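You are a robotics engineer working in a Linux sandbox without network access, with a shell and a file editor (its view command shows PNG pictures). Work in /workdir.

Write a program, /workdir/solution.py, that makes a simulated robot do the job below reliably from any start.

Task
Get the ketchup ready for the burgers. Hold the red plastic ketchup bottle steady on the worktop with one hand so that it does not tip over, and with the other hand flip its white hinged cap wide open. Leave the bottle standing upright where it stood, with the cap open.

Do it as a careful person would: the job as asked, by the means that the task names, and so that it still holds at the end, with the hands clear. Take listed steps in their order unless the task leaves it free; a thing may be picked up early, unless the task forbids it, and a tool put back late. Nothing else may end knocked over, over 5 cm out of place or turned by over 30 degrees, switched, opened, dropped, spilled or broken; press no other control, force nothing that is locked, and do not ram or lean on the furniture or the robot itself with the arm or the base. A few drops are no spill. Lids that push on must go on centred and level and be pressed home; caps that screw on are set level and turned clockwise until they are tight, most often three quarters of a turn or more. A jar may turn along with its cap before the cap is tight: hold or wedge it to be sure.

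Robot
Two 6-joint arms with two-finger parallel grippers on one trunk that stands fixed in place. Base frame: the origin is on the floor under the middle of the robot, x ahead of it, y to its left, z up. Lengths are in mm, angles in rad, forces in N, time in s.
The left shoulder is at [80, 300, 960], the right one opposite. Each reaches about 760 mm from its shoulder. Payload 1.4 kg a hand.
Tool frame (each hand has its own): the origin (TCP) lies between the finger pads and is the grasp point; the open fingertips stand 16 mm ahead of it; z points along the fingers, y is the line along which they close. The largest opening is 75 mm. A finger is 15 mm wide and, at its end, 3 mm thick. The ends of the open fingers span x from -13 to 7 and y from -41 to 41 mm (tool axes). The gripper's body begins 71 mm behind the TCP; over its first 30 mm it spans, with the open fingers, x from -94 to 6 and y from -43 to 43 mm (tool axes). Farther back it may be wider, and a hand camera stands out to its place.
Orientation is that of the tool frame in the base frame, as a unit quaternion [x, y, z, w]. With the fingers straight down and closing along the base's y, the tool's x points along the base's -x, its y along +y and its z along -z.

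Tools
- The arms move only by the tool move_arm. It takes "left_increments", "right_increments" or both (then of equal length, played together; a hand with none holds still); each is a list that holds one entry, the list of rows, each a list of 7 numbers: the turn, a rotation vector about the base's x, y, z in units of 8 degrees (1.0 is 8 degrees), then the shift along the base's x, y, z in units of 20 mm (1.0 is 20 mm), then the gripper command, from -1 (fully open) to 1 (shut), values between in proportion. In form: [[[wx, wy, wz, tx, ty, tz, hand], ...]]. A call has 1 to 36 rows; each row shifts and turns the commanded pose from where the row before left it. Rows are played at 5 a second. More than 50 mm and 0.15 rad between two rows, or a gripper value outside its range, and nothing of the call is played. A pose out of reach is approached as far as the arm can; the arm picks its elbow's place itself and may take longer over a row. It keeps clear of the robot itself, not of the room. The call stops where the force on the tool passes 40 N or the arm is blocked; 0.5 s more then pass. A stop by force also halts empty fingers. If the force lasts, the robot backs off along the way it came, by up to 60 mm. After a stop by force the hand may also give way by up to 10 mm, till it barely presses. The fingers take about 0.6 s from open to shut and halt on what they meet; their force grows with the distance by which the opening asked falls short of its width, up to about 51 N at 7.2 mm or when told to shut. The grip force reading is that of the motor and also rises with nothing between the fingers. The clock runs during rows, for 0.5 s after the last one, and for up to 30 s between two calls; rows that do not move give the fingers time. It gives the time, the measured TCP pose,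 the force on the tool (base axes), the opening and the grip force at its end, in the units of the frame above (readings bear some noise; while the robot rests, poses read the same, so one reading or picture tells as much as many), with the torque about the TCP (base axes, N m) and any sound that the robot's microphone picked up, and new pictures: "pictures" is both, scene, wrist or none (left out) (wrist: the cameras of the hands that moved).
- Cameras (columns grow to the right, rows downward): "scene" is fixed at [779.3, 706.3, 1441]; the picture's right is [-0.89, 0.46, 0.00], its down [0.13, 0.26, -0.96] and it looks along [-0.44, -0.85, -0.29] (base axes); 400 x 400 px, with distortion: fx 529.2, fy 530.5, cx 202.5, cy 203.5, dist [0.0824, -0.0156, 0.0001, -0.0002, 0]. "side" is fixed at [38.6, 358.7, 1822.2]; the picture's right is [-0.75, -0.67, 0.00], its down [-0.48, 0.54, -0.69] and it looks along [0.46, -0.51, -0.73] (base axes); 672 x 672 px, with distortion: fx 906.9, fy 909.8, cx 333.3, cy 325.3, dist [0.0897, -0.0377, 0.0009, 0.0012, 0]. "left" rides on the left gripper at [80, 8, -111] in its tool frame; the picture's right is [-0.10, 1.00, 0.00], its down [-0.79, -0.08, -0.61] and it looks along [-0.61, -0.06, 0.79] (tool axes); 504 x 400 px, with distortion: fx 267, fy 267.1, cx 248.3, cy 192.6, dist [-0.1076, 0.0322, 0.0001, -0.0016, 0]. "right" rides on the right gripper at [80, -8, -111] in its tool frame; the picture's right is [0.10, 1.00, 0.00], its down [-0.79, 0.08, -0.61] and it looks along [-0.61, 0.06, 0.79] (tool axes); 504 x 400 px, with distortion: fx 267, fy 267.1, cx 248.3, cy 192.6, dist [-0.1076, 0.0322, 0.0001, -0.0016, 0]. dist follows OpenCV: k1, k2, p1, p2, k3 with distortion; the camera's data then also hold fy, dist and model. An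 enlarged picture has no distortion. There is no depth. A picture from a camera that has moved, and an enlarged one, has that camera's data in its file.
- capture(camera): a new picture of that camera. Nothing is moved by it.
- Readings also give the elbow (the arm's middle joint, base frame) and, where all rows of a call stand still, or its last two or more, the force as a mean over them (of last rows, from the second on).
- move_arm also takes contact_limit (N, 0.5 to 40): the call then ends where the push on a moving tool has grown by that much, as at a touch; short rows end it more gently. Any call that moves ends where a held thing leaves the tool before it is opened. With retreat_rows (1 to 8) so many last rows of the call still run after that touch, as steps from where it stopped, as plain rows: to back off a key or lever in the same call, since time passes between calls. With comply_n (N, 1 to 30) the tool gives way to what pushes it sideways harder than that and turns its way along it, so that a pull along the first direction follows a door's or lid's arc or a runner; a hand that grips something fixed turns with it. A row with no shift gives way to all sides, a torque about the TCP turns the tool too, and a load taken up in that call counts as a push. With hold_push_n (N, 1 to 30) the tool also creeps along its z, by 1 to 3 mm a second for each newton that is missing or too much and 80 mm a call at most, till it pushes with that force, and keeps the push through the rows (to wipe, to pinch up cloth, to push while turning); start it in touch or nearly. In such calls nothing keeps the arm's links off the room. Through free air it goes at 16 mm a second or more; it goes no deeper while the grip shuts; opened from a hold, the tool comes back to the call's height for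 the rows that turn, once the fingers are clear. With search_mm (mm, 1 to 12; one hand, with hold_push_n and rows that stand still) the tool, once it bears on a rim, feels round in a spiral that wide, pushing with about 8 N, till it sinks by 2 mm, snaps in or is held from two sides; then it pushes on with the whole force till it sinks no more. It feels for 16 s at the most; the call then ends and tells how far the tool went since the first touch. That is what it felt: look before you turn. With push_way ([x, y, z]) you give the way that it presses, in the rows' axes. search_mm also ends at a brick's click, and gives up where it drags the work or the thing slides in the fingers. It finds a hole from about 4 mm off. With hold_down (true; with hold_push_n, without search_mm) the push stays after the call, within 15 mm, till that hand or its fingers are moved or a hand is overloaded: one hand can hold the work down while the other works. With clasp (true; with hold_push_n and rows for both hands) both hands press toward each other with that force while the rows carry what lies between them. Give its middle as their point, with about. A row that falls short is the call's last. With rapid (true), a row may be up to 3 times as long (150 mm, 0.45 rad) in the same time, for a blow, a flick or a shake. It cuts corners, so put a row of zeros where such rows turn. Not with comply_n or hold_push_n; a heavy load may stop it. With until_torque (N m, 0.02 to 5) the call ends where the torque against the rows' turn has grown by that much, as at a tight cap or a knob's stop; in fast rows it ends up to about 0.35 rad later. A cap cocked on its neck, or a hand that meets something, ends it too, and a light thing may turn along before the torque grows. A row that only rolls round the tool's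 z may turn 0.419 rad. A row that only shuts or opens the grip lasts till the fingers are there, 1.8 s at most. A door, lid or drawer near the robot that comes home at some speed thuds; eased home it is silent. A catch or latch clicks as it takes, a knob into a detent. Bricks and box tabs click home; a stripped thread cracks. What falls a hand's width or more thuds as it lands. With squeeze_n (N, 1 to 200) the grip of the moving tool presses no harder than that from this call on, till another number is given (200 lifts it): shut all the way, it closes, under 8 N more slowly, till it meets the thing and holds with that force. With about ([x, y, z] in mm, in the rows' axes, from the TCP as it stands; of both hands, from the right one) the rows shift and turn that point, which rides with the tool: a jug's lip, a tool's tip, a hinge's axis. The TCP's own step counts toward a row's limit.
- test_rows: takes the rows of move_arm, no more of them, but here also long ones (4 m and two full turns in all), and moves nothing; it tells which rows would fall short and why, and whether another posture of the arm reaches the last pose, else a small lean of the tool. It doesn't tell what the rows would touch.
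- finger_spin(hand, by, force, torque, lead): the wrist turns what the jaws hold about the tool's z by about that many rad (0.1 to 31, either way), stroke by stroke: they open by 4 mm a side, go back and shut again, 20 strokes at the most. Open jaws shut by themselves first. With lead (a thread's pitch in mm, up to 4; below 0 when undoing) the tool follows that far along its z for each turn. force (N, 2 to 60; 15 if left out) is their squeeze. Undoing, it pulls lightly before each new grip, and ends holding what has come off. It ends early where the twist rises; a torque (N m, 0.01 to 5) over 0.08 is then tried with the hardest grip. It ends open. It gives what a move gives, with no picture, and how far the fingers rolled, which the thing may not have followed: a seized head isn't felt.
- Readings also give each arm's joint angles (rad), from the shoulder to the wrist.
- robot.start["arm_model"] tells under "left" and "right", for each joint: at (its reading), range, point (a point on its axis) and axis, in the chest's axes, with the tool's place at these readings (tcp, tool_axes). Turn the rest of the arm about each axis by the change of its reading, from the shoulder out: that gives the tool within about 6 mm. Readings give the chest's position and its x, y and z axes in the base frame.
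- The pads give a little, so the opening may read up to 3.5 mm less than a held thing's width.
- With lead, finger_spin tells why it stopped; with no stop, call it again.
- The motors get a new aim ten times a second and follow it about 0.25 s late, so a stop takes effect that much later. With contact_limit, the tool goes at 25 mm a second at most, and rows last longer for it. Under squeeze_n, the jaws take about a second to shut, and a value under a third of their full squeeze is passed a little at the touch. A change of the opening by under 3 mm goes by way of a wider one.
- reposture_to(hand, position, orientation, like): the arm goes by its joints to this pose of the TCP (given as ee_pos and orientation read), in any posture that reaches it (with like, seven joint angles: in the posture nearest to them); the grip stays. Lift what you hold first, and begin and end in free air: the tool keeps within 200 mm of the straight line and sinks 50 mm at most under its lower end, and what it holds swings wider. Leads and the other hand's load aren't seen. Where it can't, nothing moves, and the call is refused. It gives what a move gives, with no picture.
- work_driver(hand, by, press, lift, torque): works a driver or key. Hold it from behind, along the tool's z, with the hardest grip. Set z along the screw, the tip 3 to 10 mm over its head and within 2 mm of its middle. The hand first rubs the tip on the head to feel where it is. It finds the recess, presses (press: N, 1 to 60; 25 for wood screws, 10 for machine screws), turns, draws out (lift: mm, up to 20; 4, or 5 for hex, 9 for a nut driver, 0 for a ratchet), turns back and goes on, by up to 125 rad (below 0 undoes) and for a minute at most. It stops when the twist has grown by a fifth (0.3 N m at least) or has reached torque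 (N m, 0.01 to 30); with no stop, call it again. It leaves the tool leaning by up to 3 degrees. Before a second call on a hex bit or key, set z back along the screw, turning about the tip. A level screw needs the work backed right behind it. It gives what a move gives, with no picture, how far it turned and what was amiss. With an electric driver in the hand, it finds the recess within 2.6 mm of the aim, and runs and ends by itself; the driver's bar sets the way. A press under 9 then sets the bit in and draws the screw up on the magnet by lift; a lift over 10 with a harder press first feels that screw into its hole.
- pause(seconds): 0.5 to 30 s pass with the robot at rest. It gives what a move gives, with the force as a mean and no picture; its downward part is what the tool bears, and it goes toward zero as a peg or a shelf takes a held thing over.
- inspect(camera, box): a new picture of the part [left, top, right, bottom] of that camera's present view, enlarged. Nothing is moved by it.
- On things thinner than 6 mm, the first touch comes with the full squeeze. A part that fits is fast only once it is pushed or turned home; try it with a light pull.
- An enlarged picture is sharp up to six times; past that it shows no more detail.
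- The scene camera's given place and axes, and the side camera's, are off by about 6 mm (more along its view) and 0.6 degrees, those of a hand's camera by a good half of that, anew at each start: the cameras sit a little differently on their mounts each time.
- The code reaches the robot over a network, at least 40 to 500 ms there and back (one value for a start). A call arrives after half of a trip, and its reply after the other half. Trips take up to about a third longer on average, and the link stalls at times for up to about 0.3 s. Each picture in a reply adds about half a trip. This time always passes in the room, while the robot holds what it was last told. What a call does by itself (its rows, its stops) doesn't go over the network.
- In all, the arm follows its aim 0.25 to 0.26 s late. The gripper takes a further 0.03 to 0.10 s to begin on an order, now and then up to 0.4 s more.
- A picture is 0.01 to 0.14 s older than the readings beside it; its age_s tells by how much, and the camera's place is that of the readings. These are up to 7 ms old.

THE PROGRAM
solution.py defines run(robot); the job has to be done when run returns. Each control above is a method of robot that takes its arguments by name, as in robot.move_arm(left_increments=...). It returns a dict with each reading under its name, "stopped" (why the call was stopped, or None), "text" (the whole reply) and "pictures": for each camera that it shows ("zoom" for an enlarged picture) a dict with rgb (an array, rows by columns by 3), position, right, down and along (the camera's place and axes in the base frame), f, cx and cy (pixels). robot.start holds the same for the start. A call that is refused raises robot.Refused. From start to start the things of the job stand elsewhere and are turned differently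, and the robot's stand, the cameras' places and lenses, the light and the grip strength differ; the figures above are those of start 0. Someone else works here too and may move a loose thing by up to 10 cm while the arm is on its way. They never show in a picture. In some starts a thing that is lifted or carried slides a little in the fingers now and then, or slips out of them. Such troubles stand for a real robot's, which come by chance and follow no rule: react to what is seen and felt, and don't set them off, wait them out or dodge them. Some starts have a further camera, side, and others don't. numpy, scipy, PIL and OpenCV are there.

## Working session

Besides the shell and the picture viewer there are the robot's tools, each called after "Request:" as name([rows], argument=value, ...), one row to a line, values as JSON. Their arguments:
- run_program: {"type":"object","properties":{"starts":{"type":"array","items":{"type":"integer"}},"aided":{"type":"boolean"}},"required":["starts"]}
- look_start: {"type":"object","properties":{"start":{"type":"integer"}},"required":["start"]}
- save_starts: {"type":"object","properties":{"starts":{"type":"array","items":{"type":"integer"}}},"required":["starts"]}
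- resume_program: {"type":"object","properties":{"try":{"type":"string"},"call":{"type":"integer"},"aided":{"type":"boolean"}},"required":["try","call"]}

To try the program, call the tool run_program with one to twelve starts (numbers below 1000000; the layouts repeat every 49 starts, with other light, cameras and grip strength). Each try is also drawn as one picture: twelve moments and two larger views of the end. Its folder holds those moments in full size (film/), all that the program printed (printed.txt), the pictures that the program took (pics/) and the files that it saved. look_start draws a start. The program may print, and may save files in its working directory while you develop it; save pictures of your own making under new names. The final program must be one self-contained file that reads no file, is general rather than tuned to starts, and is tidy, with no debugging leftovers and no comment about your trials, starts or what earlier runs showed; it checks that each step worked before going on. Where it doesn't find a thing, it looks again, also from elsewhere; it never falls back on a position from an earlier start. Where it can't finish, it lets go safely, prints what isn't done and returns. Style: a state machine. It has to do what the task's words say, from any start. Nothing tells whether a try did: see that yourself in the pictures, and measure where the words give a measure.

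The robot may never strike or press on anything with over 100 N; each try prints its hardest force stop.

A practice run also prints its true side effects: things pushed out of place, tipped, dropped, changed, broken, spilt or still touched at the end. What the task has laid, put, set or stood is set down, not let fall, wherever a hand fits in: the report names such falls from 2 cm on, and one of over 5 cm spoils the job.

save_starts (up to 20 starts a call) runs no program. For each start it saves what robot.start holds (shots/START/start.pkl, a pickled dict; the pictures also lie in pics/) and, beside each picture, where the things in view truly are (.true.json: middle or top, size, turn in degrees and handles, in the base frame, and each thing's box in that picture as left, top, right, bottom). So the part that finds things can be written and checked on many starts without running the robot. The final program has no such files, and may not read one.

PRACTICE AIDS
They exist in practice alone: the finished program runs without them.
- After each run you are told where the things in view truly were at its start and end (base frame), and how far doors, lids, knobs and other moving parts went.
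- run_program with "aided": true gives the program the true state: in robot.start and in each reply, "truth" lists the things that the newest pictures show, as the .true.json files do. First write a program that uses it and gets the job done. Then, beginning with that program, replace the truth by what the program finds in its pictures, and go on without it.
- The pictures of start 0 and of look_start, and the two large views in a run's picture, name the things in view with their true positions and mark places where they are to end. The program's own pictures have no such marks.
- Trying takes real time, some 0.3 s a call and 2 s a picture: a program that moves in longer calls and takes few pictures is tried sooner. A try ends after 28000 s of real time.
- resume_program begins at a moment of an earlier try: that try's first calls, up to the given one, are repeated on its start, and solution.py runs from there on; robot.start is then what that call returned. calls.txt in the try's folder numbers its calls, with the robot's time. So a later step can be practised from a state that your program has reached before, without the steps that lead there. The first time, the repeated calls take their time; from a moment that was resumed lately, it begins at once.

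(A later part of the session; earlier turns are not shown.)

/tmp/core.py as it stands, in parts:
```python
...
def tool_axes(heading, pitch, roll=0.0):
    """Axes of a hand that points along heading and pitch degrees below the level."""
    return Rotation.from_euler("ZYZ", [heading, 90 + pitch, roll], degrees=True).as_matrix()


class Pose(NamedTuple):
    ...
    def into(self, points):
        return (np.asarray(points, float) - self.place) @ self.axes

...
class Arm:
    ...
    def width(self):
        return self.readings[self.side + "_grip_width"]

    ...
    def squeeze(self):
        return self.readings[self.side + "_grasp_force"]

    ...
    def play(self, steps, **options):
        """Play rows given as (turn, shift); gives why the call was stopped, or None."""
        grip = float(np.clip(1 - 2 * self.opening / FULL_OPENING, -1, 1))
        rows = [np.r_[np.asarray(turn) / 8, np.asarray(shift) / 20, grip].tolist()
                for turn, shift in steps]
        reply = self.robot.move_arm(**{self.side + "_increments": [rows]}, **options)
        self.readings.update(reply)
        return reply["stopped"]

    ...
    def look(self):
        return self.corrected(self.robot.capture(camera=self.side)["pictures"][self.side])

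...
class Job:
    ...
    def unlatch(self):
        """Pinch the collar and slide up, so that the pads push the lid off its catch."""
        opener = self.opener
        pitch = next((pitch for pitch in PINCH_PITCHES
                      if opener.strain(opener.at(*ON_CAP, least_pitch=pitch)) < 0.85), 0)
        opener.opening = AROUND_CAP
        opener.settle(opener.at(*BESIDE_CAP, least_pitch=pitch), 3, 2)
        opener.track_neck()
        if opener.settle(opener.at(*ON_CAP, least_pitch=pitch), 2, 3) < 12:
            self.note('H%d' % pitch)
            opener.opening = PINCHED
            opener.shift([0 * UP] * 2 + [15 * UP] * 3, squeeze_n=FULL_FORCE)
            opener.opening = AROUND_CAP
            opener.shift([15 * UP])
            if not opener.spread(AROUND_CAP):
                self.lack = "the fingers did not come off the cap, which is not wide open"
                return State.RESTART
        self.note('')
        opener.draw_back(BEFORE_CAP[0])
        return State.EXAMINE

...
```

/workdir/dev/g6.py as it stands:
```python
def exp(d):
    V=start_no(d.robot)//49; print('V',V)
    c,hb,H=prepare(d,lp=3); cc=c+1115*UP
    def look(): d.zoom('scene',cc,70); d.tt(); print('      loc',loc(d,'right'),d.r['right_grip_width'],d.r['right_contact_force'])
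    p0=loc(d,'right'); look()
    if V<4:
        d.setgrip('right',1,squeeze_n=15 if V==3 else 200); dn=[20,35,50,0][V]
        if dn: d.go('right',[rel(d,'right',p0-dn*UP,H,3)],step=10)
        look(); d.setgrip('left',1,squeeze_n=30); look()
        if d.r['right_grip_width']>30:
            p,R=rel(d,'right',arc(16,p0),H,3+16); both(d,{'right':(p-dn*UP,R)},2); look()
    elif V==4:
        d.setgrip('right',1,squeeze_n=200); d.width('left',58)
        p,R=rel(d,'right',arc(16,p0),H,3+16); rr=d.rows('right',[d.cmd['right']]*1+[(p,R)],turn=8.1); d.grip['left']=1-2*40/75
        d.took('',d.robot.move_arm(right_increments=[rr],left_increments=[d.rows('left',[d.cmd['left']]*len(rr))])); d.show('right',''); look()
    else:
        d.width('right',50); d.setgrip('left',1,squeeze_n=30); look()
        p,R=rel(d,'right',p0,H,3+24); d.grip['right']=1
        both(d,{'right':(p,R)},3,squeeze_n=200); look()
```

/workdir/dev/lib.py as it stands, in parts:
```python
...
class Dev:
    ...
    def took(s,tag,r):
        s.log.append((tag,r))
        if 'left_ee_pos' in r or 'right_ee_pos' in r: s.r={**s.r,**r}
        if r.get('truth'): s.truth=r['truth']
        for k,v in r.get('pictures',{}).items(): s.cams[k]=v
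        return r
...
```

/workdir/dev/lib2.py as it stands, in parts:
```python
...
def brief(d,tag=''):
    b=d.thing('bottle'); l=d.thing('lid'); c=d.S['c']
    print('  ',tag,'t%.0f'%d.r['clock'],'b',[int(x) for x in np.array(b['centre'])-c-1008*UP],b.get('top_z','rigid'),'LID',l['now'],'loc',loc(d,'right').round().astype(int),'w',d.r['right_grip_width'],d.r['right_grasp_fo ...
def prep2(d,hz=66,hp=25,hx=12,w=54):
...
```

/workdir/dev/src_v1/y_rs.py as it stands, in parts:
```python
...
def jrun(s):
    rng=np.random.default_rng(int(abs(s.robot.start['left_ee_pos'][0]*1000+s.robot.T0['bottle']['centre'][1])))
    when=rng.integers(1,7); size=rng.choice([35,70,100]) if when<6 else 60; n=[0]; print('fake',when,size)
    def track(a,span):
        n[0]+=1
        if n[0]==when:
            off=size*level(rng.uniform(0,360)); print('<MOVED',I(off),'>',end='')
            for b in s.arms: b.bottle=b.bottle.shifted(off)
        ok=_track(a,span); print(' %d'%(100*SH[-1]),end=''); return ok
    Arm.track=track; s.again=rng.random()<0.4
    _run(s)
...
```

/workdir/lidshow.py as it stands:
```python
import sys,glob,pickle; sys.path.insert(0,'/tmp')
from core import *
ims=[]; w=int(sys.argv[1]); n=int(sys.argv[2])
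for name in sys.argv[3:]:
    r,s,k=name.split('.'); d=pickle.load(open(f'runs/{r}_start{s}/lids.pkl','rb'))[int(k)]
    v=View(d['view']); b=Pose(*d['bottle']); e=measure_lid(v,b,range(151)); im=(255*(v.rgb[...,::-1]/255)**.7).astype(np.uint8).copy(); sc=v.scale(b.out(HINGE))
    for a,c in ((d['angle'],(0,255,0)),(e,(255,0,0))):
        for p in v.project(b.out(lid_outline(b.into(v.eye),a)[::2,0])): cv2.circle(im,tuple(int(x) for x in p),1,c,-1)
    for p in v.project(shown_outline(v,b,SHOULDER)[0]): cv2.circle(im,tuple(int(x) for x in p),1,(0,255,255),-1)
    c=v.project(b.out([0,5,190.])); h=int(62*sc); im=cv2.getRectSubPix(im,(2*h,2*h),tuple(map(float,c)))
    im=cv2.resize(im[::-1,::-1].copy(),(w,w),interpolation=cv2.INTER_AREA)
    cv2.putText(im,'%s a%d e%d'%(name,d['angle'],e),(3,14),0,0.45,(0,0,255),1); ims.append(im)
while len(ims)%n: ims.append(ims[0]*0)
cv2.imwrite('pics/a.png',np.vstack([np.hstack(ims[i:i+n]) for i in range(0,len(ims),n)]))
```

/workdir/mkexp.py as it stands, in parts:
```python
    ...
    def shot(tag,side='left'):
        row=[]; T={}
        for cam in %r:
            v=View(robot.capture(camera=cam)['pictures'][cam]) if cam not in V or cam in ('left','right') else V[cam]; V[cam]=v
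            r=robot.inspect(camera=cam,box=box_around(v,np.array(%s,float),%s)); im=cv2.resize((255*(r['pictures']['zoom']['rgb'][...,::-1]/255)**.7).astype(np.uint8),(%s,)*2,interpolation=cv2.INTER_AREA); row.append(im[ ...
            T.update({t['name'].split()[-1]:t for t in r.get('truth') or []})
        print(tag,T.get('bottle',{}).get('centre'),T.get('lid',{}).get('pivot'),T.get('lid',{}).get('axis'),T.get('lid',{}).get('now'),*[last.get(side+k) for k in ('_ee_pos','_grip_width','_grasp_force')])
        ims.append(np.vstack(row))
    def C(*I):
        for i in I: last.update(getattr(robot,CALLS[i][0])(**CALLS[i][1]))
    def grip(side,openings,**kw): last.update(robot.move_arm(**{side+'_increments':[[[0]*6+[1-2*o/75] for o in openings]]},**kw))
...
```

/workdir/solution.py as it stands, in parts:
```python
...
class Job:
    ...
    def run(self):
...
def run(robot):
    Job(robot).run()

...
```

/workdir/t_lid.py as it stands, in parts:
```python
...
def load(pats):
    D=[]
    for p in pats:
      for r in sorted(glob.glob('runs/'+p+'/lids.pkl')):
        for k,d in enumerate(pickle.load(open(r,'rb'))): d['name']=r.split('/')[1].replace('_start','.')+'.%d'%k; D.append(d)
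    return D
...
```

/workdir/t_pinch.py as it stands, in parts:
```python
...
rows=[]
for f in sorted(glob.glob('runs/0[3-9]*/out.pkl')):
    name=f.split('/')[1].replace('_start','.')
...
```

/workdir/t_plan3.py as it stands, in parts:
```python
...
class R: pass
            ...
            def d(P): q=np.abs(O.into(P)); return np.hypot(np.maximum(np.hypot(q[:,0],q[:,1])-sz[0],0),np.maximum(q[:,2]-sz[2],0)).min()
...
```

View /workdir/runs/058_start4020/m.png

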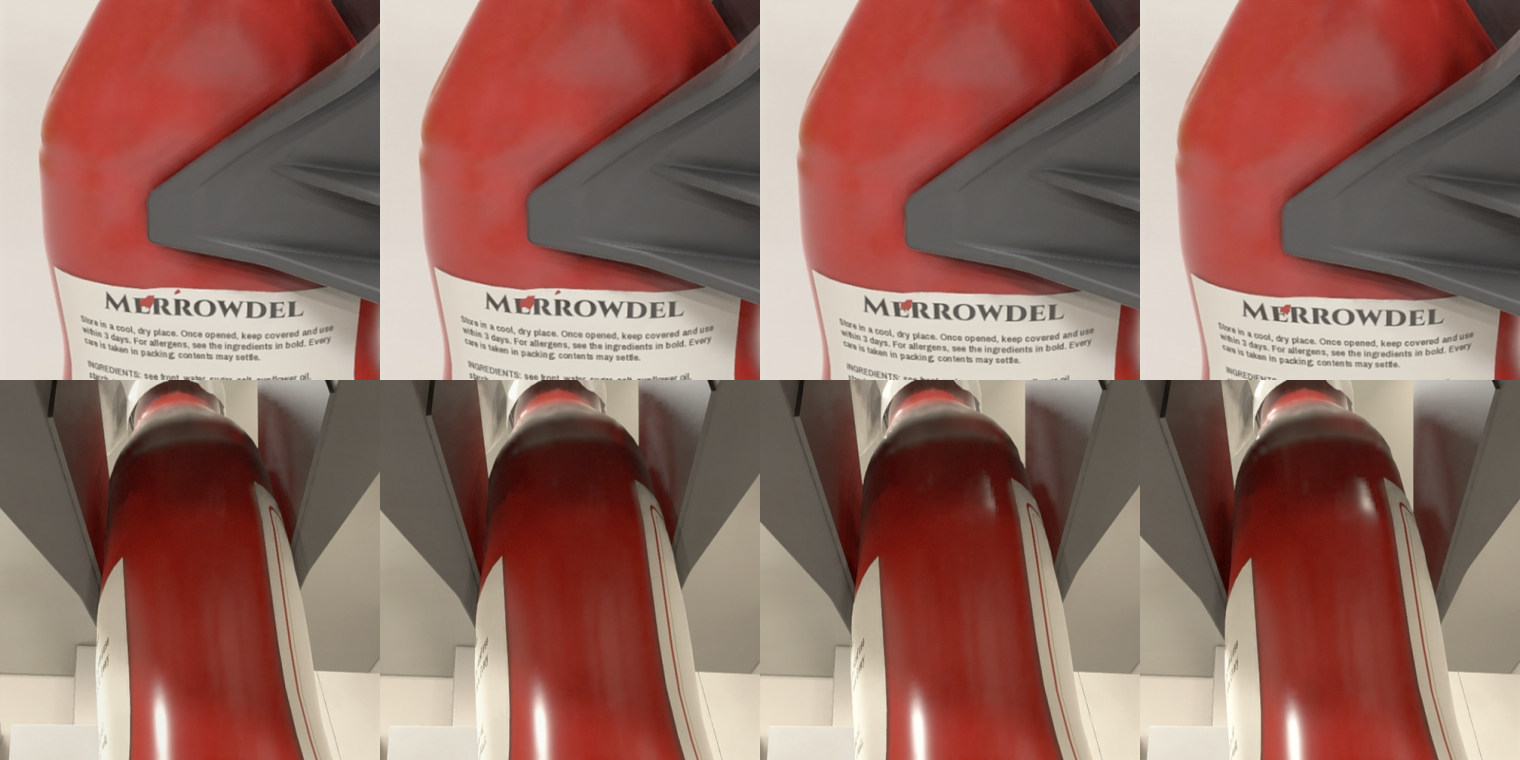

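```bash
cd /workdir; cat > t_rel.py <<'E'
import sys,pickle,glob,re; sys.path.insert(0,'/tmp')
from core import *
out=[]
for f in sorted(glob.glob('runs/0[3-9]*/out.pkl')):
    name=f.split('/')[1].replace('_start','.')
    if name<sys.argv[1]: continue
    try: L=pickle.load(open(f,'rb'))
    except Exception: continue
    h=None; seq=[]
    for i,(n,kw,r) in enumerate(L):
        if n!='move_arm': continue
        if kw.get('squeeze_n')==25: h=[k for k in kw if 'incr' in k][0].split('_')[0]; seq=[]
        if h and h+'_increments' in kw:
            o=(1-kw[h+'_increments'][0][-1][6])*37.5
            if o>last[h+'_grip_width']+2:
                seq.append((r[h+'_grasp_force'],np.linalg.norm(np.subtract(r[h+'_ee_pos'],last[h+'_ee_pos'])),np.linalg.norm(r[h+'_wrist_torque'])))
                if o>70:
                    s=np.array(seq); out.append('%s:%.0f/%.0f/%.1f'%(name,s[0,0],s[1:,1].max() if len(s)>1 else -1,s[:,2].max())); h=None
        last=r
print(len(out),' '.join(out))
E
python3 t_rel.py 035
```

```text
92 035.0:6/0/0.1 035.12:8/0/0.1 035.17:8/1/0.1 035.30:6/0/0.1 035.32:8/2/0.2 035.33:8/1/0.1 046.0:6/8/0.1 046.14:6/1/0.1 046.2:8/4/0.2 046.34:6/2/0.1 046.35:9/2/0.1 046.4:9/1/0.1 047.1:8/1/0.1 047.12:7/1/0.1 047.13:6/1/0.2 047.29:8/4/0.1 047.3:10/3/0.1 047.35:7/1/0.2 047.38:6/2/0.2 047.44:6/0/0.1 047.45:7/3/0.2 047.6:7/1/0.1 048.16:7/0/0.1 048.16:6/2/0.1 048.24:8/4/0.1 048.24:9/3/0.2 048.31:4/2/0.1 048.31:6/1/0.1 048.31:10/0/0.1 048.43:10/0/0.1 048.43:10/1/0.1 048.48:9/3/0.1 048.48:5/1/0.1 048.48:8/3/0.1 048.5:8/2/0.1 048.5:5/0/0.1 048.7:9/0/0.0 048.7:5/2/0.1 048.9:9/3/0.2 048.9:4/2/0.1 049.10:7/1/0.1 049.10:5/1/0.1 049.11:10/1/0.1 049.15:9/2/0.1 049.15:8/0/0.1 049.17:9/0/0.1 049.18:6/1/0.1 049.18:7/3/0.1 049.19:8/1/0.1 049.20:0/-1/0.1 049.20:8/0/0.1 049.21:6/2/0.2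 049.22:6/1/0.2 049.22:9/1/0.1 049.8:10/1/0.1 051.2001:1/0/0.1 051.2002:8/1/0.1 051.2004:6/2/0.1 051.2005:8/1/0.1 051.2009:7/0/0.1 051.2011:8/3/0.1 051.2014:8/8/0.2 051.2014:9/2/0.2 051.2014:10/1/0.1 051.2015:6/1/0.1 051.2017:6/3/0.1 051.2018:6/1/0.1 054.2014:2/1/0.1 054.2015:6/0/0.1 054.2017:8/1/0.1 054.3048:6/1/0.1 054.3050:7/2/0.1 054.3055:4/1/0.2 054.3058:0/1/0.1 054.3058:5/0/0.1 054.3059:5/2/0.1 054.3067:9/1/0.1 054.3085:6/1/0.1 055.4018:6/2/0.1 055.4020:0/9/0.9 055.4020:0/-1/0.3 055.4020:0/-1/0.4 055.4021:4/2/0.2 055.4023:7/1/0.1 055.4024:0/1/0.1 055.4025:7/2/0.1 055.4026:8/2/0.1 055.4031:4/1/0.1 055.4040:1/1/0.1 055.4045:5/1/0.1 055.4049:4/0/0.0 055.4059:8/3/0.1
```

```bash
cd /workdir; python3 mkexp.py 055_start4020 '[492,40,1027]' scene,left 45 380 <<'E'
C(128); shot('43'); robot.pause(seconds=2); shot('wait'); grip('left',[75]); shot('fast')
E
```

```text
(no output)
```

Request:
resume_program(try="055_start4020", call=127, aided=true)

```text
start 4020: the program ran to its end; ended at 128 s after 13 calls; force stops 0; side effects: ketchup poured by the flow law (a stand-in: does not count); ketchup was pushed out of place; ketchup is still touched; picture: runs/059_start4020/film.png
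truly, at the start (base frame, mm): tomato ketchup bottle middle [491.0, 28.0, 1008.0], turned -16.0 degrees; tomato ketchup bottle flip lid middle [491.0, 28.0, 1110.0], turned to -0.0 degrees (shut 0.0, open 150.0); kitchen roll middle [478.0, -417.0, 1025.0], turned -60.0 degrees; dish brush middle [450.0, -625.0, 930.0], turned -78.0 degrees; bun top middle [731.0, 282.0, 931.0]; serving platter middle [732.0, 225.0, 920.0], turned -90.0 degrees; tongs middle [668.0, 566.0, 925.0], turned 92.0 degrees; bun top middle [731.0, 169.0, 931.0]
truly, at the end (base frame, mm): tomato ketchup bottle middle [535.0, 69.0, 1012.0]; tomato ketchup bottle flip lid middle [513.0, 106.0, 1114.0], turned to 150.0 degrees (shut 0.0, open 150.0); bun top middle [731.0, 169.0, 931.0]; serving platter middle [732.0, 225.0, 920.0], turned -90.0 degrees; bun top middle [731.0, 282.0, 931.0]; kitchen roll middle [478.0, -417.0, 1025.0], turned -60.0 degrees
truly, parts that move: tomato ketchup bottle flip lid turns from 0 (shut) to 150 (open) degrees: -0 at the start, -0 to 150 on the way, 150 at the end
43 [492.0, 42.0, 1010.0] [496.0, 62.0, 1106.0] [-0.97, 0.23, 0.0] 150.0 [491.4, 39.8, 1019.8] 43.4 0.1
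wait [492.0, 42.0, 1010.0] [496.0, 62.0, 1106.0] [-0.97, 0.23, 0.0] 150.0 [491.4, 39.8, 1019.8] 43.4 0.1
fast [537.0, 74.0, 1012.0] [520.0, 91.0, 1107.0] [-0.87, -0.49, -0.06] 150.0 [493.6, 41.0, 1026.2] 75.1 0.0
```

View /workdir/runs/059_start4020/m.png

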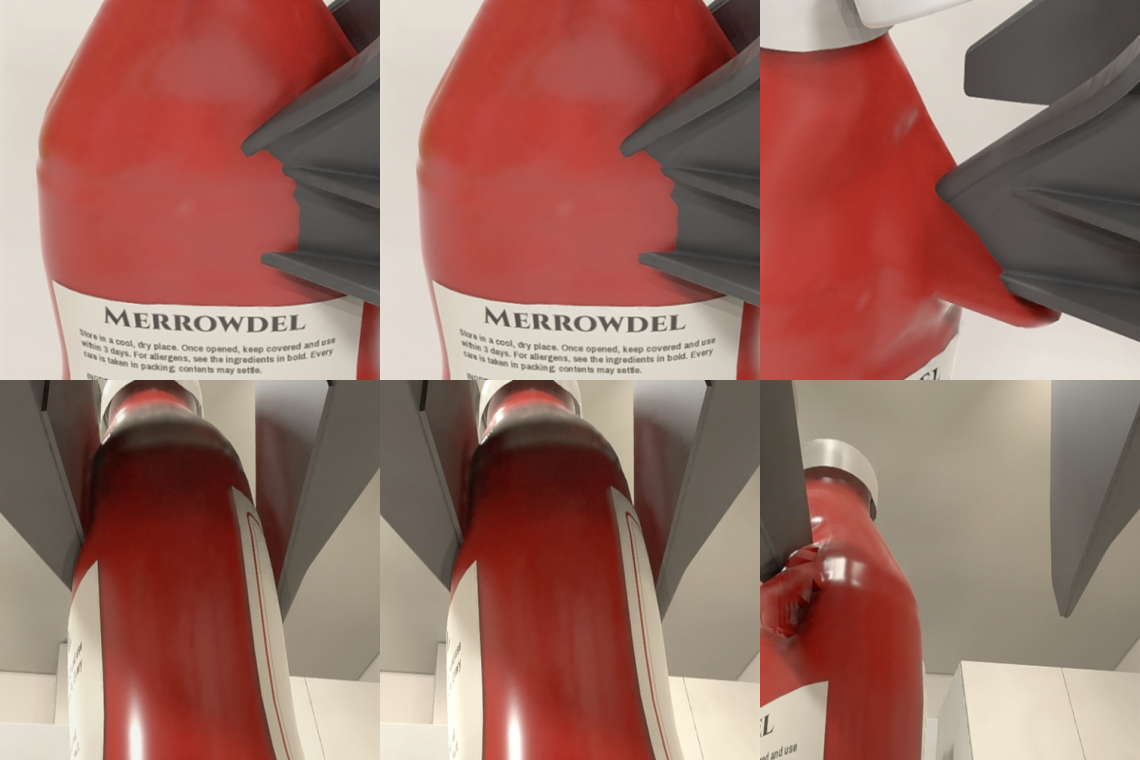

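```bash
cd /workdir; python3 mkexp.py 055_start4020 '[492,40,1027]' scene 45 300 <<'E'
grip('left',[56,56]); shot('56'); grip('left',[62,62]); shot('62'); grip('left',[75]); shot('75')
E
sed -i 's/for a,c in ((d\[.angle.\],(0,255,0)),(e,(255,0,0))):/for a,c in ((e,(255,0,0)),):/' lidshow.py; python3 lidshow.py 300 5 055.4031.{0,1,2,3,4,5,8,14,20,29}
```

```text
(no output)
```

Request:
resume_program(try="055_start4020", call=127, aided=true)

```text
start 4020: the program ran to its end; ended at 125 s after 7 calls; force stops 0; side effects: ketchup poured by the flow law (a stand-in: does not count); picture: runs/060_start4020/film.png
truly, at the start (base frame, mm): tomato ketchup bottle middle [491.0, 28.0, 1008.0], turned -16.0 degrees; tomato ketchup bottle flip lid middle [491.0, 28.0, 1110.0], turned to -0.0 degrees (shut 0.0, open 150.0); kitchen roll middle [478.0, -417.0, 1025.0], turned -60.0 degrees; dish brush middle [450.0, -625.0, 930.0], turned -78.0 degrees; bun top middle [731.0, 282.0, 931.0]; serving platter middle [732.0, 225.0, 920.0], turned -90.0 degrees; tongs middle [668.0, 566.0, 925.0], turned 92.0 degrees; bun top middle [731.0, 169.0, 931.0]
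truly, at the end (base frame, mm): tomato ketchup bottle middle [492.0, 42.0, 1010.0]; tomato ketchup bottle flip lid middle [501.0, 81.0, 1113.0], turned to 150.0 degrees (shut 0.0, open 150.0); bun top middle [731.0, 169.0, 931.0]; serving platter middle [732.0, 225.0, 920.0], turned -90.0 degrees; bun top middle [731.0, 282.0, 931.0]; kitchen roll middle [478.0, -417.0, 1025.0], turned -60.0 degrees
truly, parts that move: tomato ketchup bottle flip lid turns from 0 (shut) to 150 (open) degrees: -0 at the start, -0 to 150 on the way, 150 at the end
56 [492.0, 42.0, 1010.0] [496.0, 61.0, 1106.0] [-0.97, 0.23, 0.0] 150.0 [491.7, 40.7, 1019.7] 55.9 0.5
62 [492.0, 42.0, 1010.0] [497.0, 62.0, 1106.0] [-0.97, 0.23, 0.0] 150.0 [491.8, 41.2, 1019.7] 62.1 0.1
75 [492.0, 42.0, 1010.0] [497.0, 62.0, 1106.0] [-0.97, 0.23, 0.0] 150.0 [491.9, 41.5, 1019.6] 75.1 0.2
```

View /workdir/pics/a.png

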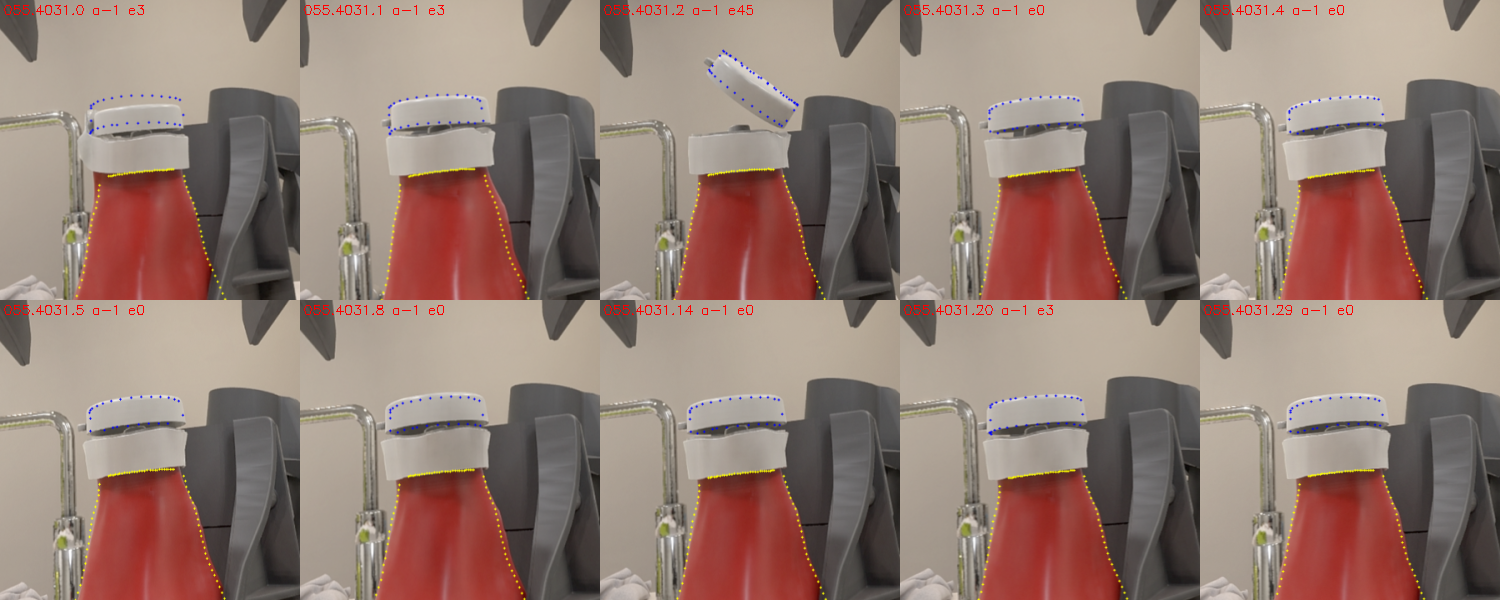

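```bash
cd /workdir; python3 - <<'E'
import sys,pickle; sys.path.insert(0,'/tmp')
from core import *
I=lambda v:str([int(round(float(x))) for x in v]).replace(' ','')
L=pickle.load(open('runs/055_start4031/out.pkl','rb')); D=pickle.load(open('runs/055_start4031/lids.pkl','rb'))
idx=[i for i,(n,kw,r) in enumerate(L) if n=='inspect' and any(r['pictures']['zoom']['rgb'].shape==d['view']['rgb'].shape and (r['pictures']['zoom']['rgb']==d['view']['rgb']).all() for d in D[:5])]; print(idx)
b=Pose(*D[2]['bottle'])
for i in range(idx[2],idx[3]):
    n,kw,r=L[i]
    if 'left_increments' in kw:
        rows=np.array(kw['left_increments'][0]); p=Pose(np.array(r['left_ee_pos']),b.axes@tool_axes(D[2]['heading'],10))
        print(i,I(rows[:,3:6].sum(0)*20@b.axes),I(b.into(p.out([6.5,-39,16]))),I(np.array(r['left_contact_force'])@b.axes),I(r['right_ee_pos']),r['right_grip_width'],[l for l in r['text'].split('\n') if 'click' in l])
E
cat src/y_rand.py | cut -c1-220; cat src/y_r8.py | cut -c1-200
```

```text
[37, 53, 68, 83, 99]
69 [-45,-15,-2] [-21,39,212] [1,4,-2] [582,-32,1030] 40.4 []
70 [-14,11,-3] [-34,44,191] [-1,-13,3] [582,-32,1030] 40.6 []
71 [0,5,18] [-35,47,214] [0,-2,-1] [582,-32,1030] 40.6 []
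72 [0,22,-2] [-32,66,226] [0,-5,3] [580,-31,1029] 39.3 []
73 [-3,3,-14] [-36,72,213] [1,7,-3] [580,-30,1029] 39.3 []
74 [1,29,0] [-35,101,202] [0,-11,3] [580,-31,1028] 39.3 ['heard: click']
75 [1,0,11] [-36,102,211] [-1,-6,1] [581,-31,1028] 39.3 []
76 [1,17,-5] [-35,119,210] [0,-9,3] [581,-31,1028] 39.3 []
77 [8,-33,40] [-30,90,256] [1,12,-7] [582,-31,1028] 39.3 []
78 [37,17,0] [8,101,254] [0,-10,6] [581,-31,1027] 39.3 []
80 [22,-44,-41] [30,62,216] [-1,12,-7] [583,-34,1028] 39.3 []
81 [0,-6,-4] [30,56,213] [-1,8,-4] [583,-34,1028] 39.3 []
class Dev(Job):
    def L(s,cam=None):
        s.robot.capture(camera=cam or s.opener.side); return s.robot.T['lid']['now']
    def loc(s): B=s.opener; return B.bottle.into(B.pose.place)@turned('z',B.heading)
    def hold(s):
        s.anchor=s.holder.pose; return super().hold()
    def keep(s,arm,view):
        a=s.robot.T['lid']['now']
        if view: s.data.append(dict(view=dict(rgb=view.rgb,position=view.eye,right=view.axes[0],down=view.axes[1],along=view.axes[2],f=view.focal[0],fy=view.focal[1],cx=view.centre[0],cy=view.centre[1]),bottle=tuple(arm.
        return a
    def standoff(s):
        B=s.opener
        if np.linalg.norm((s.holder.pose.place-s.anchor.place)[:2])>3: s.holder.play([(np.zeros(3),(s.anchor.place-s.holder.pose.place)*[.5,.5,0])]*2)
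        B.settle(B.at(*BEFORE_CAP),6,2); v=B.track_neck(); s.lost=v is None; return s.keep(B,v)
    def reshut(s,a):
        B=s.opener; B.heading=s.H0; B.pitch=15; way=np.sign(level(B.heading)[1]); print(' reshut',end=' ')
        for k in range(6):
            if a>60:
                first=25 if way>0 else -15
                B.settle(s.on_lid(a,first),2.5,3); B.grip(28,squeeze_n=15)
                B.follow([s.on_lid(a-d,first-way*d) for d in np.linspace(0,42,9)]); print(I(s.loc()),end=''); B.spread(52)
            else:
                B.opening=2; B.move(B.at(62,255)); B.move(B.at(15+way*-18,255)); B.move(B.at(15+way*8,228)); B.move(B.at(15+way*12,190),10); B.move(B.at(20,245)); B.opening=52
            s.draw_back(B,62); a=s.standoff(); print(a,end=' ')
            if a<3: break
        print(); return a<3
    def examine(s):
        B=s.opener; s.H0=B.heading; rng=np.random.default_rng(int(abs(B.pose.place[0]*1000))+SEED); fresh=True
        a=s.standoff()
        for k in range(N):
            if s.lost: print('lost'); break
            P=draw(rng); B.heading=s.H0+P['g']*(1 if B.side=='right' else -1); B.pitch=P['p']
            if B.strain(B.at(P['back'],P['z']))>.85: P['g']=0; B.heading=s.H0
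            P.update(a0=a,top=s.robot.T['bottle'].get('top_z'),fresh=fresh,front=bool(level(s.H0)[1]>0)); n0=len(s.robot.log)
            B.settle(B.at(45,P['z']+2),3,2); B.track_neck(); B.settle(B.at(P['back'],P['z']),2,3); P['pre']=s.loc()
            act(s,B,P)
            P['end']=s.loc(); s.draw_back(B,62); P['a']=a=s.standoff()
            P['stop']=sum('force' in (r.get('stopped') or '') for _,_,r in s.robot.log[n0:]); P['click']=sum('click' in r['text'] for _,_,r in s.robot.log[n0:])
            P['piv']=np.array(s.robot.T['lid']['pivot'])-s.robot.T0['lid']['pivot']; s.res.append(P)
            if a>5:
                fresh=False
                if not s.reshut(a): break
                a=s.robot.T['lid']['now']
        print([round(P['a'],1) for P in s.res]); return State.END
def run(robot):
    r=Logged(robot); j=Dev(r); j.data=[]; j.res=[]
    try: j.run()
    finally: pickle.dump(j.data,open('lids.pkl','wb')); pickle.dump(j.res,open('res.pkl','wb'))
WANT=90; FAR=(110,150); ON_BODY=(6,112); SPOT=(3,181); W=28
def hold(s):
    B=s.opener; B.opening=60
    B.settle(B.at(45,SPOT[1]+2),3,2); B.track_neck(); B.settle(B.at(*SPOT),2,3); s.robot.T0=dict(s.robot.T)
    s.anchor=s.holder.pose; return Job.hold(s)
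def pinch(s,k):
    B=s.opener
    if k: B.opening=60; B.settle(B.at(45,SPOT[1]+2),3,2); B.track_neck(); B.settle(B.at(*SPOT),2,3)
    print(' H',I(s.loc()),end='')
    raw(B,[(Z3,Z3)]*2+[(Z3,10*UP)]*2,[W,W,64,64],squeeze_n=200); print(' S' if B.readings['stopped'] else '',end=''); say(s,'')
    if B.width<55: B.play([(Z3,15*UP)]); B.spread(64)
    s.draw_back(B,62); a=s.standoff(); print(' ->',a); return a
def finger(s,y,z,past=0,pitch=None):
    B=s.opener; axes=B.at(0,0,pitch).axes; side=np.sign(level(s.holder.heading)[0])
    return Pose(B.bottle.out([past*level(B.heading)[0],y,z])-axes@[6.5,side*39,16],axes)
def lift(s):
    B=s.opener; B.opening=75; Y=B.bottle.axes[:,1]; p=min(B.pitch,10)
    B.settle(finger(s,-34,176,-15,p),3,2); B.track_neck(); B.settle(finger(s,-22,172,2,p),1.5,3); say(s,'under')
    B.play([(Z3,30*UP+8*Y)]*3); say(s,'lift'); s.draw_back(B,62); a=s.standoff(); print(' ->',a); return a
def push(s):
    B=s.opener; B.opening=75
    B.settle(finger(s,-30,214,-10),4,2); B.settle(finger(s,-20,212,3),2,3); say(s,'pre'); B.settle(finger(s,30,213,3),4,2,8); say(s,'mid'); B.settle(finger(s,44,207,3),3,2,6); say(s,'end')
    B.move(finger(s,20,250,-5)); s.draw_back(B,75); a=s.standoff(); print(' ->',a); return a
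def examine(s):
    for k in range(4):
        a=pinch(s,k)
        if a>5: break
    else: return State.END
    for k in range(4):
        if a>140: break
        a=lift(s) if a<55 else push(s)
    return State.RELEASE
def verify(s):
    A=s.holder; A.settle(A.at(100,205),5,2); s.keep(A,A.track_neck()); return State.END
Dev.hold=hold; Dev.examine=examine; Dev.verify=verify
```

```bash
cd /workdir; for r in 036 037 038 039 040 041 042 043; do d=$(ls -d runs/${r}_* | head -1); echo "== $r"; python3 - "$d" <<'E'
import sys,re
s=open(sys.argv[1]+'/solution.py').read()
i=s.rfind('def run(robot)'); t=s[i:].split('\n')[4:]
print('\n'.join(l[:230] for l in t if l.strip())[:1500])
E
for d in runs/${r}_*; do tail -1 $d/printed.txt | cut -c1-70 | tr '\n' ' '; done; echo; done
```

```text
== 036
N=14; SEED=1
def draw(rng): return dict(z=rng.uniform(173,190),back=rng.uniform(-20,0),p=rng.choice([5,20]),g=rng.choice([0,0,25]),w=rng.choice([18,28]),mode=rng.choice(['plain','press','lift']))
def act(s,B,P):
    B.opening=P['w']; dz={'plain':0,'press':-12,'lift':14}[P['mode']]
    B.play([(np.zeros(3),np.zeros(3))]+[(np.zeros(3),dz*UP)]*(3 if dz else 1),squeeze_n=200)
    P['mid']=s.loc(); P['wm']=B.width; P['am']=s.L(); B.spread(52); P['ao']=s.L()
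 F! [59.3, 0.4, 34.6, 0.4, 0.3, 0.3, 0.3, 0.3, 0.4, 0.3, 0.3, 33.2, 0. [49.6, 0.3, 0.4, 0.4, 0.4, 0.4, 0.4, 0.4]  F!  F!  F!  F! [-0.0, -0.0, 0.2, 1.8, 150.0, 0.2, 0.2, 0.3, 0.3, 0.2,  F!  F! [1.0, 0.8, 43.4, 0.8, 0.8, 76.6, 0.2, 0.3, 0.3, 0.3, 0.3, 0.2, [0.8, 54.2, 0.3, 0.3, 0.3, 0.3, 0.3, 0.3, 0.3, 0.3, 0.4, 0.3, 0.3, 0.3 [28.8]  F!  F!  F!  F!  F! [61.1, 0.3, 0.3, 0.3, 0.3, 0.3, 0.3, 0.4, 0.3, 0.3  F! [-0.0, -0.0, 0.7, 0.6, 0.7, 0.6, 0.6, 0.6, 0.6, 0.7, 0.7, 0.7, 0.7 
== 037
def rows_of(steps,opens): return [np.r_[np.asarray(t)/8,np.asarray(sh)/20,np.clip(1-2*o/75,-1,1)].tolist() for (t,sh),o in zip(steps,opens)]
Z3=np.zeros(3)
def raw(B,steps,opens,**kw): B.readings.update(B.robot.move_arm(**{B.side+'_increments':[rows_of(steps,opens)]},**kw)); B.opening=opens[-1]
def examine(s):
    B=s.opener; s.H0=B.heading; a=s.standoff(); R=B.bottle.axes; ax=-R[:,0]; Y=R[:,1]; way=np.sign(level(B.heading)[1])
    def say(t):
        a=s.L(); T=s.robot.T; print(' ',t,'L',a,'piv',I((np.array(T['lid']['pivot'])-s.robot.T0['lid']['pivot'])@R),int(T['bottle']['top_z'])%100,'at',I(B.bottle.into(B.pose.place)),'F',I(np.array(B.readings[B.side+'_contact_force
    def reset():
        B.spread(52); s.draw_back(B,62); a=s.standoff(); print(' ->',a)
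        if a>5: s.reshut(a)
    for k in range(3):
        B.settle(B.at(45,182),3,2); B.track_neck(); B.settle(B.at(4 if way>0 else -10,181),2,3); B.grip(28,2,squeeze_n=200); say('pinch'); reset()
        if s.robot.T['bottle']['top_z']<1111: break
    def take(p):
        B.settle(B.at(-3,204,p),1.5,4); B.grip(28,3,squeeze_n=200); say('take')
    p0=0 if way>0 else 10
    take(p0); B.play([(Z3,2*R[:,0])]*6); say('x+12'); B.play([(Z3,-2*R[:,0])]*6); B.play([(Z3,2*Y)]*5); say('y+10'); B.play([(Z3,-2*Y)]*5); B.play([(Z3,3*UP)]*8); say('z+24'); reset()
    take(p0); B.play([(ax*3,Z3)]*7); say('slowrot'); reset()
    take(p0); B.play([(ax*25,Z3)],rapid=True); say('fastrot'); reset()
    if way>0:
        for n in (8,1):
     
 reshut [25,0,222]76.1 [11,-1,219]29.1 0.5   reshut [23,3,224]78.2 [12,2,216]34.7 0.3   reshut [35,1,224]111.8 [23,4,222]72.1 [9,1,226]24.9 8.8 0.4   reshut 0.5  
== 038
Z3=np.zeros(3)
def say(s,t):
    B=s.opener; R=B.bottle.axes
    a=s.L(); T=s.robot.T; print(' ',t,'L',a,I((np.array(T['lid']['pivot'])-s.robot.T0['lid']['pivot'])@R),'t%d'%(int(T['bottle']['top_z'])%100),'at',I(B.bottle.into(B.pose.place)),'C'*('click' in B.readings['text']),end=';'); retu
def examine(s):
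    B=s.opener; s.H0=B.heading; a=s.standoff(); R=B.bottle.axes; Y=R[:,1]
    if 'lid' not in s.robot.T0: s.robot.T0=dict(s.robot.T)
    for k in range(5):
        B.opening=2; B.settle(B.at(55,172,3),3,2); B.track_neck(); B.settle(B.at(37,172,3),1.5,3); say(s,'under'); B.play([(Z3,110/3*UP)]*3); say(s,'up')
        B.opening=52; s.draw_back(B,62); a=s.standoff(); print(' ->',a)
        if a>5: break
    return State.RELEASE
Dev.examine=examine
Dev.verify=lambda s: State.END
  under L 0.5 [-3,-4,-1] t14 at [-1,-37,175] ;  up L 0.5 [-4,-4,-1] t1   under L -0.0 [-4,6,-2] t24 at [-9,-37,160] ;  up L -0.0 [-6,-5,0] t2   under L -0.0 [1,-8,0] t17 at [0,-37,173] ;  up L -0.0 [0,-6,0] t26 a stopped in row 2 (right hand): the arm was blocked; the commanded pose   under L 0.0 [1,-4,-1] t15 at [0,-38,166] ;  up L 0.0 [-1,-1,-1] t16    under L -0.0 [-4,0,-2] t22 at [0,-37,169] ;  up L -0.0 [-4,-6,-1] t3   under L 0.2 [5,2,-2] t17 at [-4,-35,173] ;  up L -0.0 [2,-5,-1] t25    under L -0.0 [3,-1,-1] t25 at [-3,-37,167] ;  up L -0.0 [3,-10,0] t2 
== 039
Z3=np.zeros(3)
def rows_of(steps,opens): return [np.r_[np.asarray(t)/8,np.asarray(sh)/20,np.clip(1-2*o/75,-1,1)].tolist() for (t,sh),o in zip(steps,opens)]
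def raw(B,steps,opens,**kw): B.readings.update(B.robot.move_arm(**{B.side+'_increments':[rows_of(steps,opens)]},**kw)); B.opening=opens[-1]
def both(A,sa,oa,B,sb,ob,**kw):
    B.readings.update(B.robot.move_arm(**{A.side+'_increments':[rows_of(sa,oa)],B.side+'_increments':[rows_of(sb,ob)]},**kw)); A.opening=oa[-1]; B.opening=ob[-1]
def say(s,t):
    B=s.opener; R=B.bottle.axes
    a=s.L(); T=s.robot.T
    if 'lid' not in s.robot.T0: s.robot.T0=dict(T)
    print(' ',t,'L',a,I((np.array(T['lid']['pivot'])-s.robot.T0['lid']['pivot'])@R),'t%d'%(int(T['bottle'].get('top_z',0))%100),'at',I(B.bottle.into(B.pose.place)),'w%.0f'%B.width,'C'*('click' in B.readings['text']),end=';'); retu
def hold(s):
    A,B=s.holder,s.opener; r=s.robot
    B.settle(B.at(50,215),4,2); v=B.look(); box=box_around(v,B.bottle.out(195*UP),42); sv=View(r.start['pictures']['scene']); sbox=box_around(sv,np.array(r.T['bottle']['centre'])+100*UP,45)
    print(r.T['bottle'])
    def see(t):
        q=r.inspect(camera=B.side,box=box); print(t,'%.1f'%A.readings['clock'],'w%.1f f%.1f'%(A.width,A.readings[A.side+'_grasp_force']),r.T['bottle'].get('top_z'),r.T['lid']['now'],end='; ')
    A.grip(58,3); see('pre')
    for n in (1,1,1,1,2,2,3,3):
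        A.grip(0,1,squeeze_n=n); see('sq%d'%n)
        if r.T['bottle'].get('top_z',0)>1106: break
    for k in range(6): s
pre 32.1 w57.9 f0.0 None -0.0; sq1 33.7 w51.4 f1.4 1125.0 -0.0;  33.7  pre 45.3 w58.0 f0.1 None -0.0; sq1 47.8 w50.6 f1.5 1118.0 0.2;  47.8 w 
== 040
N=6; SEED=2
def draw(rng): return dict(z=rng.uniform(174,186),back=rng.uniform(-12,0),p=rng.choice([5,20]),g=0,w=rng.choice([26,32,36]),mode=rng.choice(['r70','r140']))
def act(s,B,P):
    B.grip(46); B.opening=P['w']; dz=int(P['mode'][1:])
    B.play([(np.zeros(3),np.zeros(3)),(np.zeros(3),dz*UP)],squeeze_n=200,rapid=True)
    P['mid']=s.loc(); P['wm']=B.width; P['am']=s.L(); B.spread(52); P['ao']=s.L()
 F! [-0.0, 0.8, 69.2, 0.3, 0.3, 0.3] [0.3, 0.2, 0.6, 0.8, 26.6, 49.5] [-0.0, -0.0, 68.0, 0.3, 0.3, 0.3] stopped in row 2 (left hand): the arm was blocked; the commanded pose  [-0.0, 94.5, 53.5, 0.4, 0.3, 0.3] [109.0, 0.3, 0.3, 0.3, 0.3, 0.3] 
== 041
N=7; SEED=3
def draw(rng,calm):
    if calm: return dict(z=rng.uniform(166,171),back=rng.uniform(-12,-4),p=20,g=0,w=14,mode='press')
    return dict(z=rng.uniform(179,186),back=rng.uniform(-20,-12),p=20,g=0,w=22,mode='lift')
def act(s,B,P):
    B.opening=P['w']; dz={'plain':0,'press':-6,'lift':14}[P['mode']]
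    B.play([(np.zeros(3),np.zeros(3))]+[(np.zeros(3),dz*UP)]*3,squeeze_n=200)
    P['mid']=s.loc(); P['wm']=B.width; P['am']=s.L(); B.spread(56); P['ao']=s.L()
def hold(s):
    B=s.opener; s.rng=np.random.default_rng(int(abs(B.pose.place[0]*1000))+SEED); s.P0=P=draw(s.rng,False); s.pmax=B.pitch; P['p']=B.pitch=min(P['p'],s.pmax); B.opening=56
    B.settle(B.at(45,P['z']+2),3,2); B.track_neck(); B.settle(B.at(P['back'],P['z']),2,3); s.robot.T0=dict(s.robot.T)
    s.anchor=s.holder.pose; return Job.hold(s)
def examine(s):
    B=s.opener; a=0
    for k in range(N):
        top=s.robot.T['bottle'].get('top_z',1199); n0=len(s.robot.log)
        if k:
            P=draw(s.rng,top<1111); P['p']=B.pitch=min(P['p'],s.pmax); B.settle(B.at(45,P['z']+2),3,2); B.track_neck(); B.settle(B.at(P['back'],P['z']),2,3)
        else: P=s.P0
        P.update(a0=a,top=top,pre=s.loc()); act(s,B,P)
        s.draw_back(B,62); P['a']=a=s.standoff()
        P['stop']=sum('force' in (r.get('stopped') or '') for _,_,r in s.robot.log[n0:]); P['click']=sum('click' in r['text'] for _,_,r in s.robot.log[n0:])
        P['piv']=(np.array(s.robot.T['lid']['pivot'])-s.robot.T0['lid']['pivot'])@B.bottle.axes; 
[54.7] [30.4] [45.4]  F! [50.6]  F! [-0.0, 89.7] [44.5]  F! [0.1, 0.7, 68.0]  F! [-0.0, 85.7]  F! [41.0]  F!  F! [0.4, 0.4, 0.4, 0.5, 0.4, 0.5, 0.6] [21.0]  F! [-0.0, 0.7, 48.8] 
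== 042
N=7; SEED=4; K=[0]
def draw(rng,calm):
    if calm: return dict(z=rng.uniform(168,172),back=rng.uniform(-12,-4),p=20,g=0,w=22,mode='plain',sq=200)
    K[0]+=1; sq=[14,20,28,38,200,200,200,200][K[0]-1]
    return dict(z=rng.uniform(183,188),back=rng.uniform(-20,-14),p=20,g=sq,w=22,mode='lift',sq=sq)
def act(s,B,P):
    B.grip(48)
    B.opening=P['w']; dz={'plain':0,'press':-6,'lift':14}[P['mode']]
    B.play([(np.zeros(3),np.zeros(3))]*(1+(P['sq']<200))+[(np.zeros(3),dz*UP)]*3,squeeze_n=P['sq'])
    P['mid']=s.loc(); P['wm']=B.width; P['am']=s.L(); B.opening=56
    if P['mid'][2]>195: B.play([(np.zeros(3),25*UP)])
    B.spread(56); P['ao']=s.L()
def hold(s):
    B=s.opener; s.rng=np.random.default_rng(int(abs(B.pose.place[0]*1000))+SEED); s.P0=P=draw(s.rng,False); s.pmax=B.pitch; P['p']=B.pitch=min(P['p'],s.pmax); B.opening=56
    B.settle(B.at(45,P['z']+2),3,2); B.track_neck(); B.settle(B.at(P['back'],P['z']),2,3); s.robot.T0=dict(s.robot.T)
    s.anchor=s.holder.pose; return Job.hold(s)
def examine(s):
    B=s.opener; a=0
    for k in range(N):
        top=s.robot.T['bottle'].get('top_z',1199); n0=len(s.robot.log)
        if k:
            P=draw(s.rng,top<1111); P['p']=B.pitch=min(P['p'],s.pmax); B.settle(B.at(45,P['z']+2),3,2); B.track_neck(); B.settle(B.at(P['back'],P['z']),2,3)
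        else: P=s.P0
        P.update(a0=a,top=top,pre=s.loc()); act(s,B,P)
        s.draw_back(B,62); P['a']=a=s.standoff()
        P['stop']=sum('force' in (r.get('stopped') or '') for _,_,r in 
 F! [-0.0, -0.0, -0.0, 0.4, 18.8]  F!  F! [0.0, 0.4, 0.4, 0.6, 0.8, 4.8, 150.0] [0.1, -0.0, -0.0, -0.0, 0.9, 65.7]  F! [-0.0, -0.0, 0.7, 0.6, 0.7, 0.7, 0.7] [0.5, 0.0, 0.1, 0.8, 67.0]  F! [-0.0, 0.1, 0.1, 0.1, 22.8] [0.1, -0.0, 0.7, 45.4] [-0.0, -0.0, -0.0, -0.0, 0.8, 56.6] 
== 043
Z3=np.zeros(3)
def rows_of(steps,opens): return [np.r_[np.asarray(t)/8,np.asarray(sh)/20,np.clip(1-2*o/75,-1,1)].tolist() for (t,sh),o in zip(steps,opens)]
def raw(B,steps,opens,**kw): B.readings.update(B.robot.move_arm(**{B.side+'_increments':[rows_of(steps,opens)]},**kw)); B.opening=opens[-1]
def both(A,sa,oa,B,sb,ob,**kw):
    B.readings.update(B.robot.move_arm(**{A.side+'_increments':[rows_of(sa,oa)],B.side+'_increments':[rows_of(sb,ob)]},**kw)); A.opening=oa[-1]; B.opening=ob[-1]
def say(s,t):
    B=s.opener; R=B.bottle.axes
    a=s.L(); T=s.robot.T
    if 'lid' not in s.robot.T0: s.robot.T0=dict(T)
    print(' ',t,'L',a,I((np.array(T['lid']['pivot'])-s.robot.T0['lid']['pivot'])@R),'t%d'%(int(T['bottle'].get('top_z',0))%100),'at',I(B.bottle.into(B.pose.place)),'w%.0f'%B.width,'C'*('click' in B.readings['text']),end=';'); retu
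def hold(s):
    B=s.opener; B.opening=56; s.front=level(B.heading)[1]>0; s.spot=(4,176) if s.front else (-17,184)
    B.settle(B.at(45,s.spot[1]+2),3,2); B.track_neck(); B.settle(B.at(*s.spot),2,3); s.robot.T0=dict(s.robot.T)
    s.anchor=s.holder.pose; return Job.hold(s)
def pinch(s,k):
    B=s.opener
    if k: B.settle(B.at(45,s.spot[1]+2),3,2); B.track_neck(); B.settle(B.at(*s.spot),2,3)
    print(' H',I(s.loc()),end='')
    B.opening=22; B.play([(Z3,Z3)]+[(Z3,20*UP)]*3,squeeze_n=200); say(s,''); B.opening=56
    B.play([(Z3,20*UP)]); B.spread(56); s.draw_back(B,62); a=s.standoff(); print(' ->',a); return a
def on_lid(s,angle,pitch):
    axes=s.
  at L 50.5 [0,-3,-2] t7 at [0,11,213] w56 ;  grip L 49.6 [0,-3,-2] t7   at L 0.2 [-5,-5,1] t5 at [-1,1,199] w56 ;  grip L -0.0 [-5,-5,1] t5    at L 122.1 [-4,28,-2] t5 at [0,34,216] w56 ;  grip L 143.9 [-5,28,-2   at L 60.9 [-1,2,-2] t7 at [0,14,213] w56 ;  grip L 60.0 [-1,2,-2] t7   at L 47.6 [5,4,-2] t8 at [1,10,214] w56 ;  grip L 34.9 [5,5,-3] t8 a   at L 37.0 [-8,5,-1] t12 at [0,7,211] w56 ;  grip L 18.4 [-7,6,-1] t1   at L 111.5 [1,-4,-1] t7 at [1,32,214] w57 ;  grip L 111.7 [1,-3,-2]   H [17,1,185]   L 0.8 [-1,0,-1] t7 at [-3,-20,212] w22 ; -> 0.8  H [17,1,182]   L 0.8 [1,-9,0] t7 at [-2,-23,203] w22 ; -> 0.8   at L 147.3 [-2,6,-2] t10 at [-1,35,211] w56 ;  grip L 150.0 [-2,5,-2 
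```

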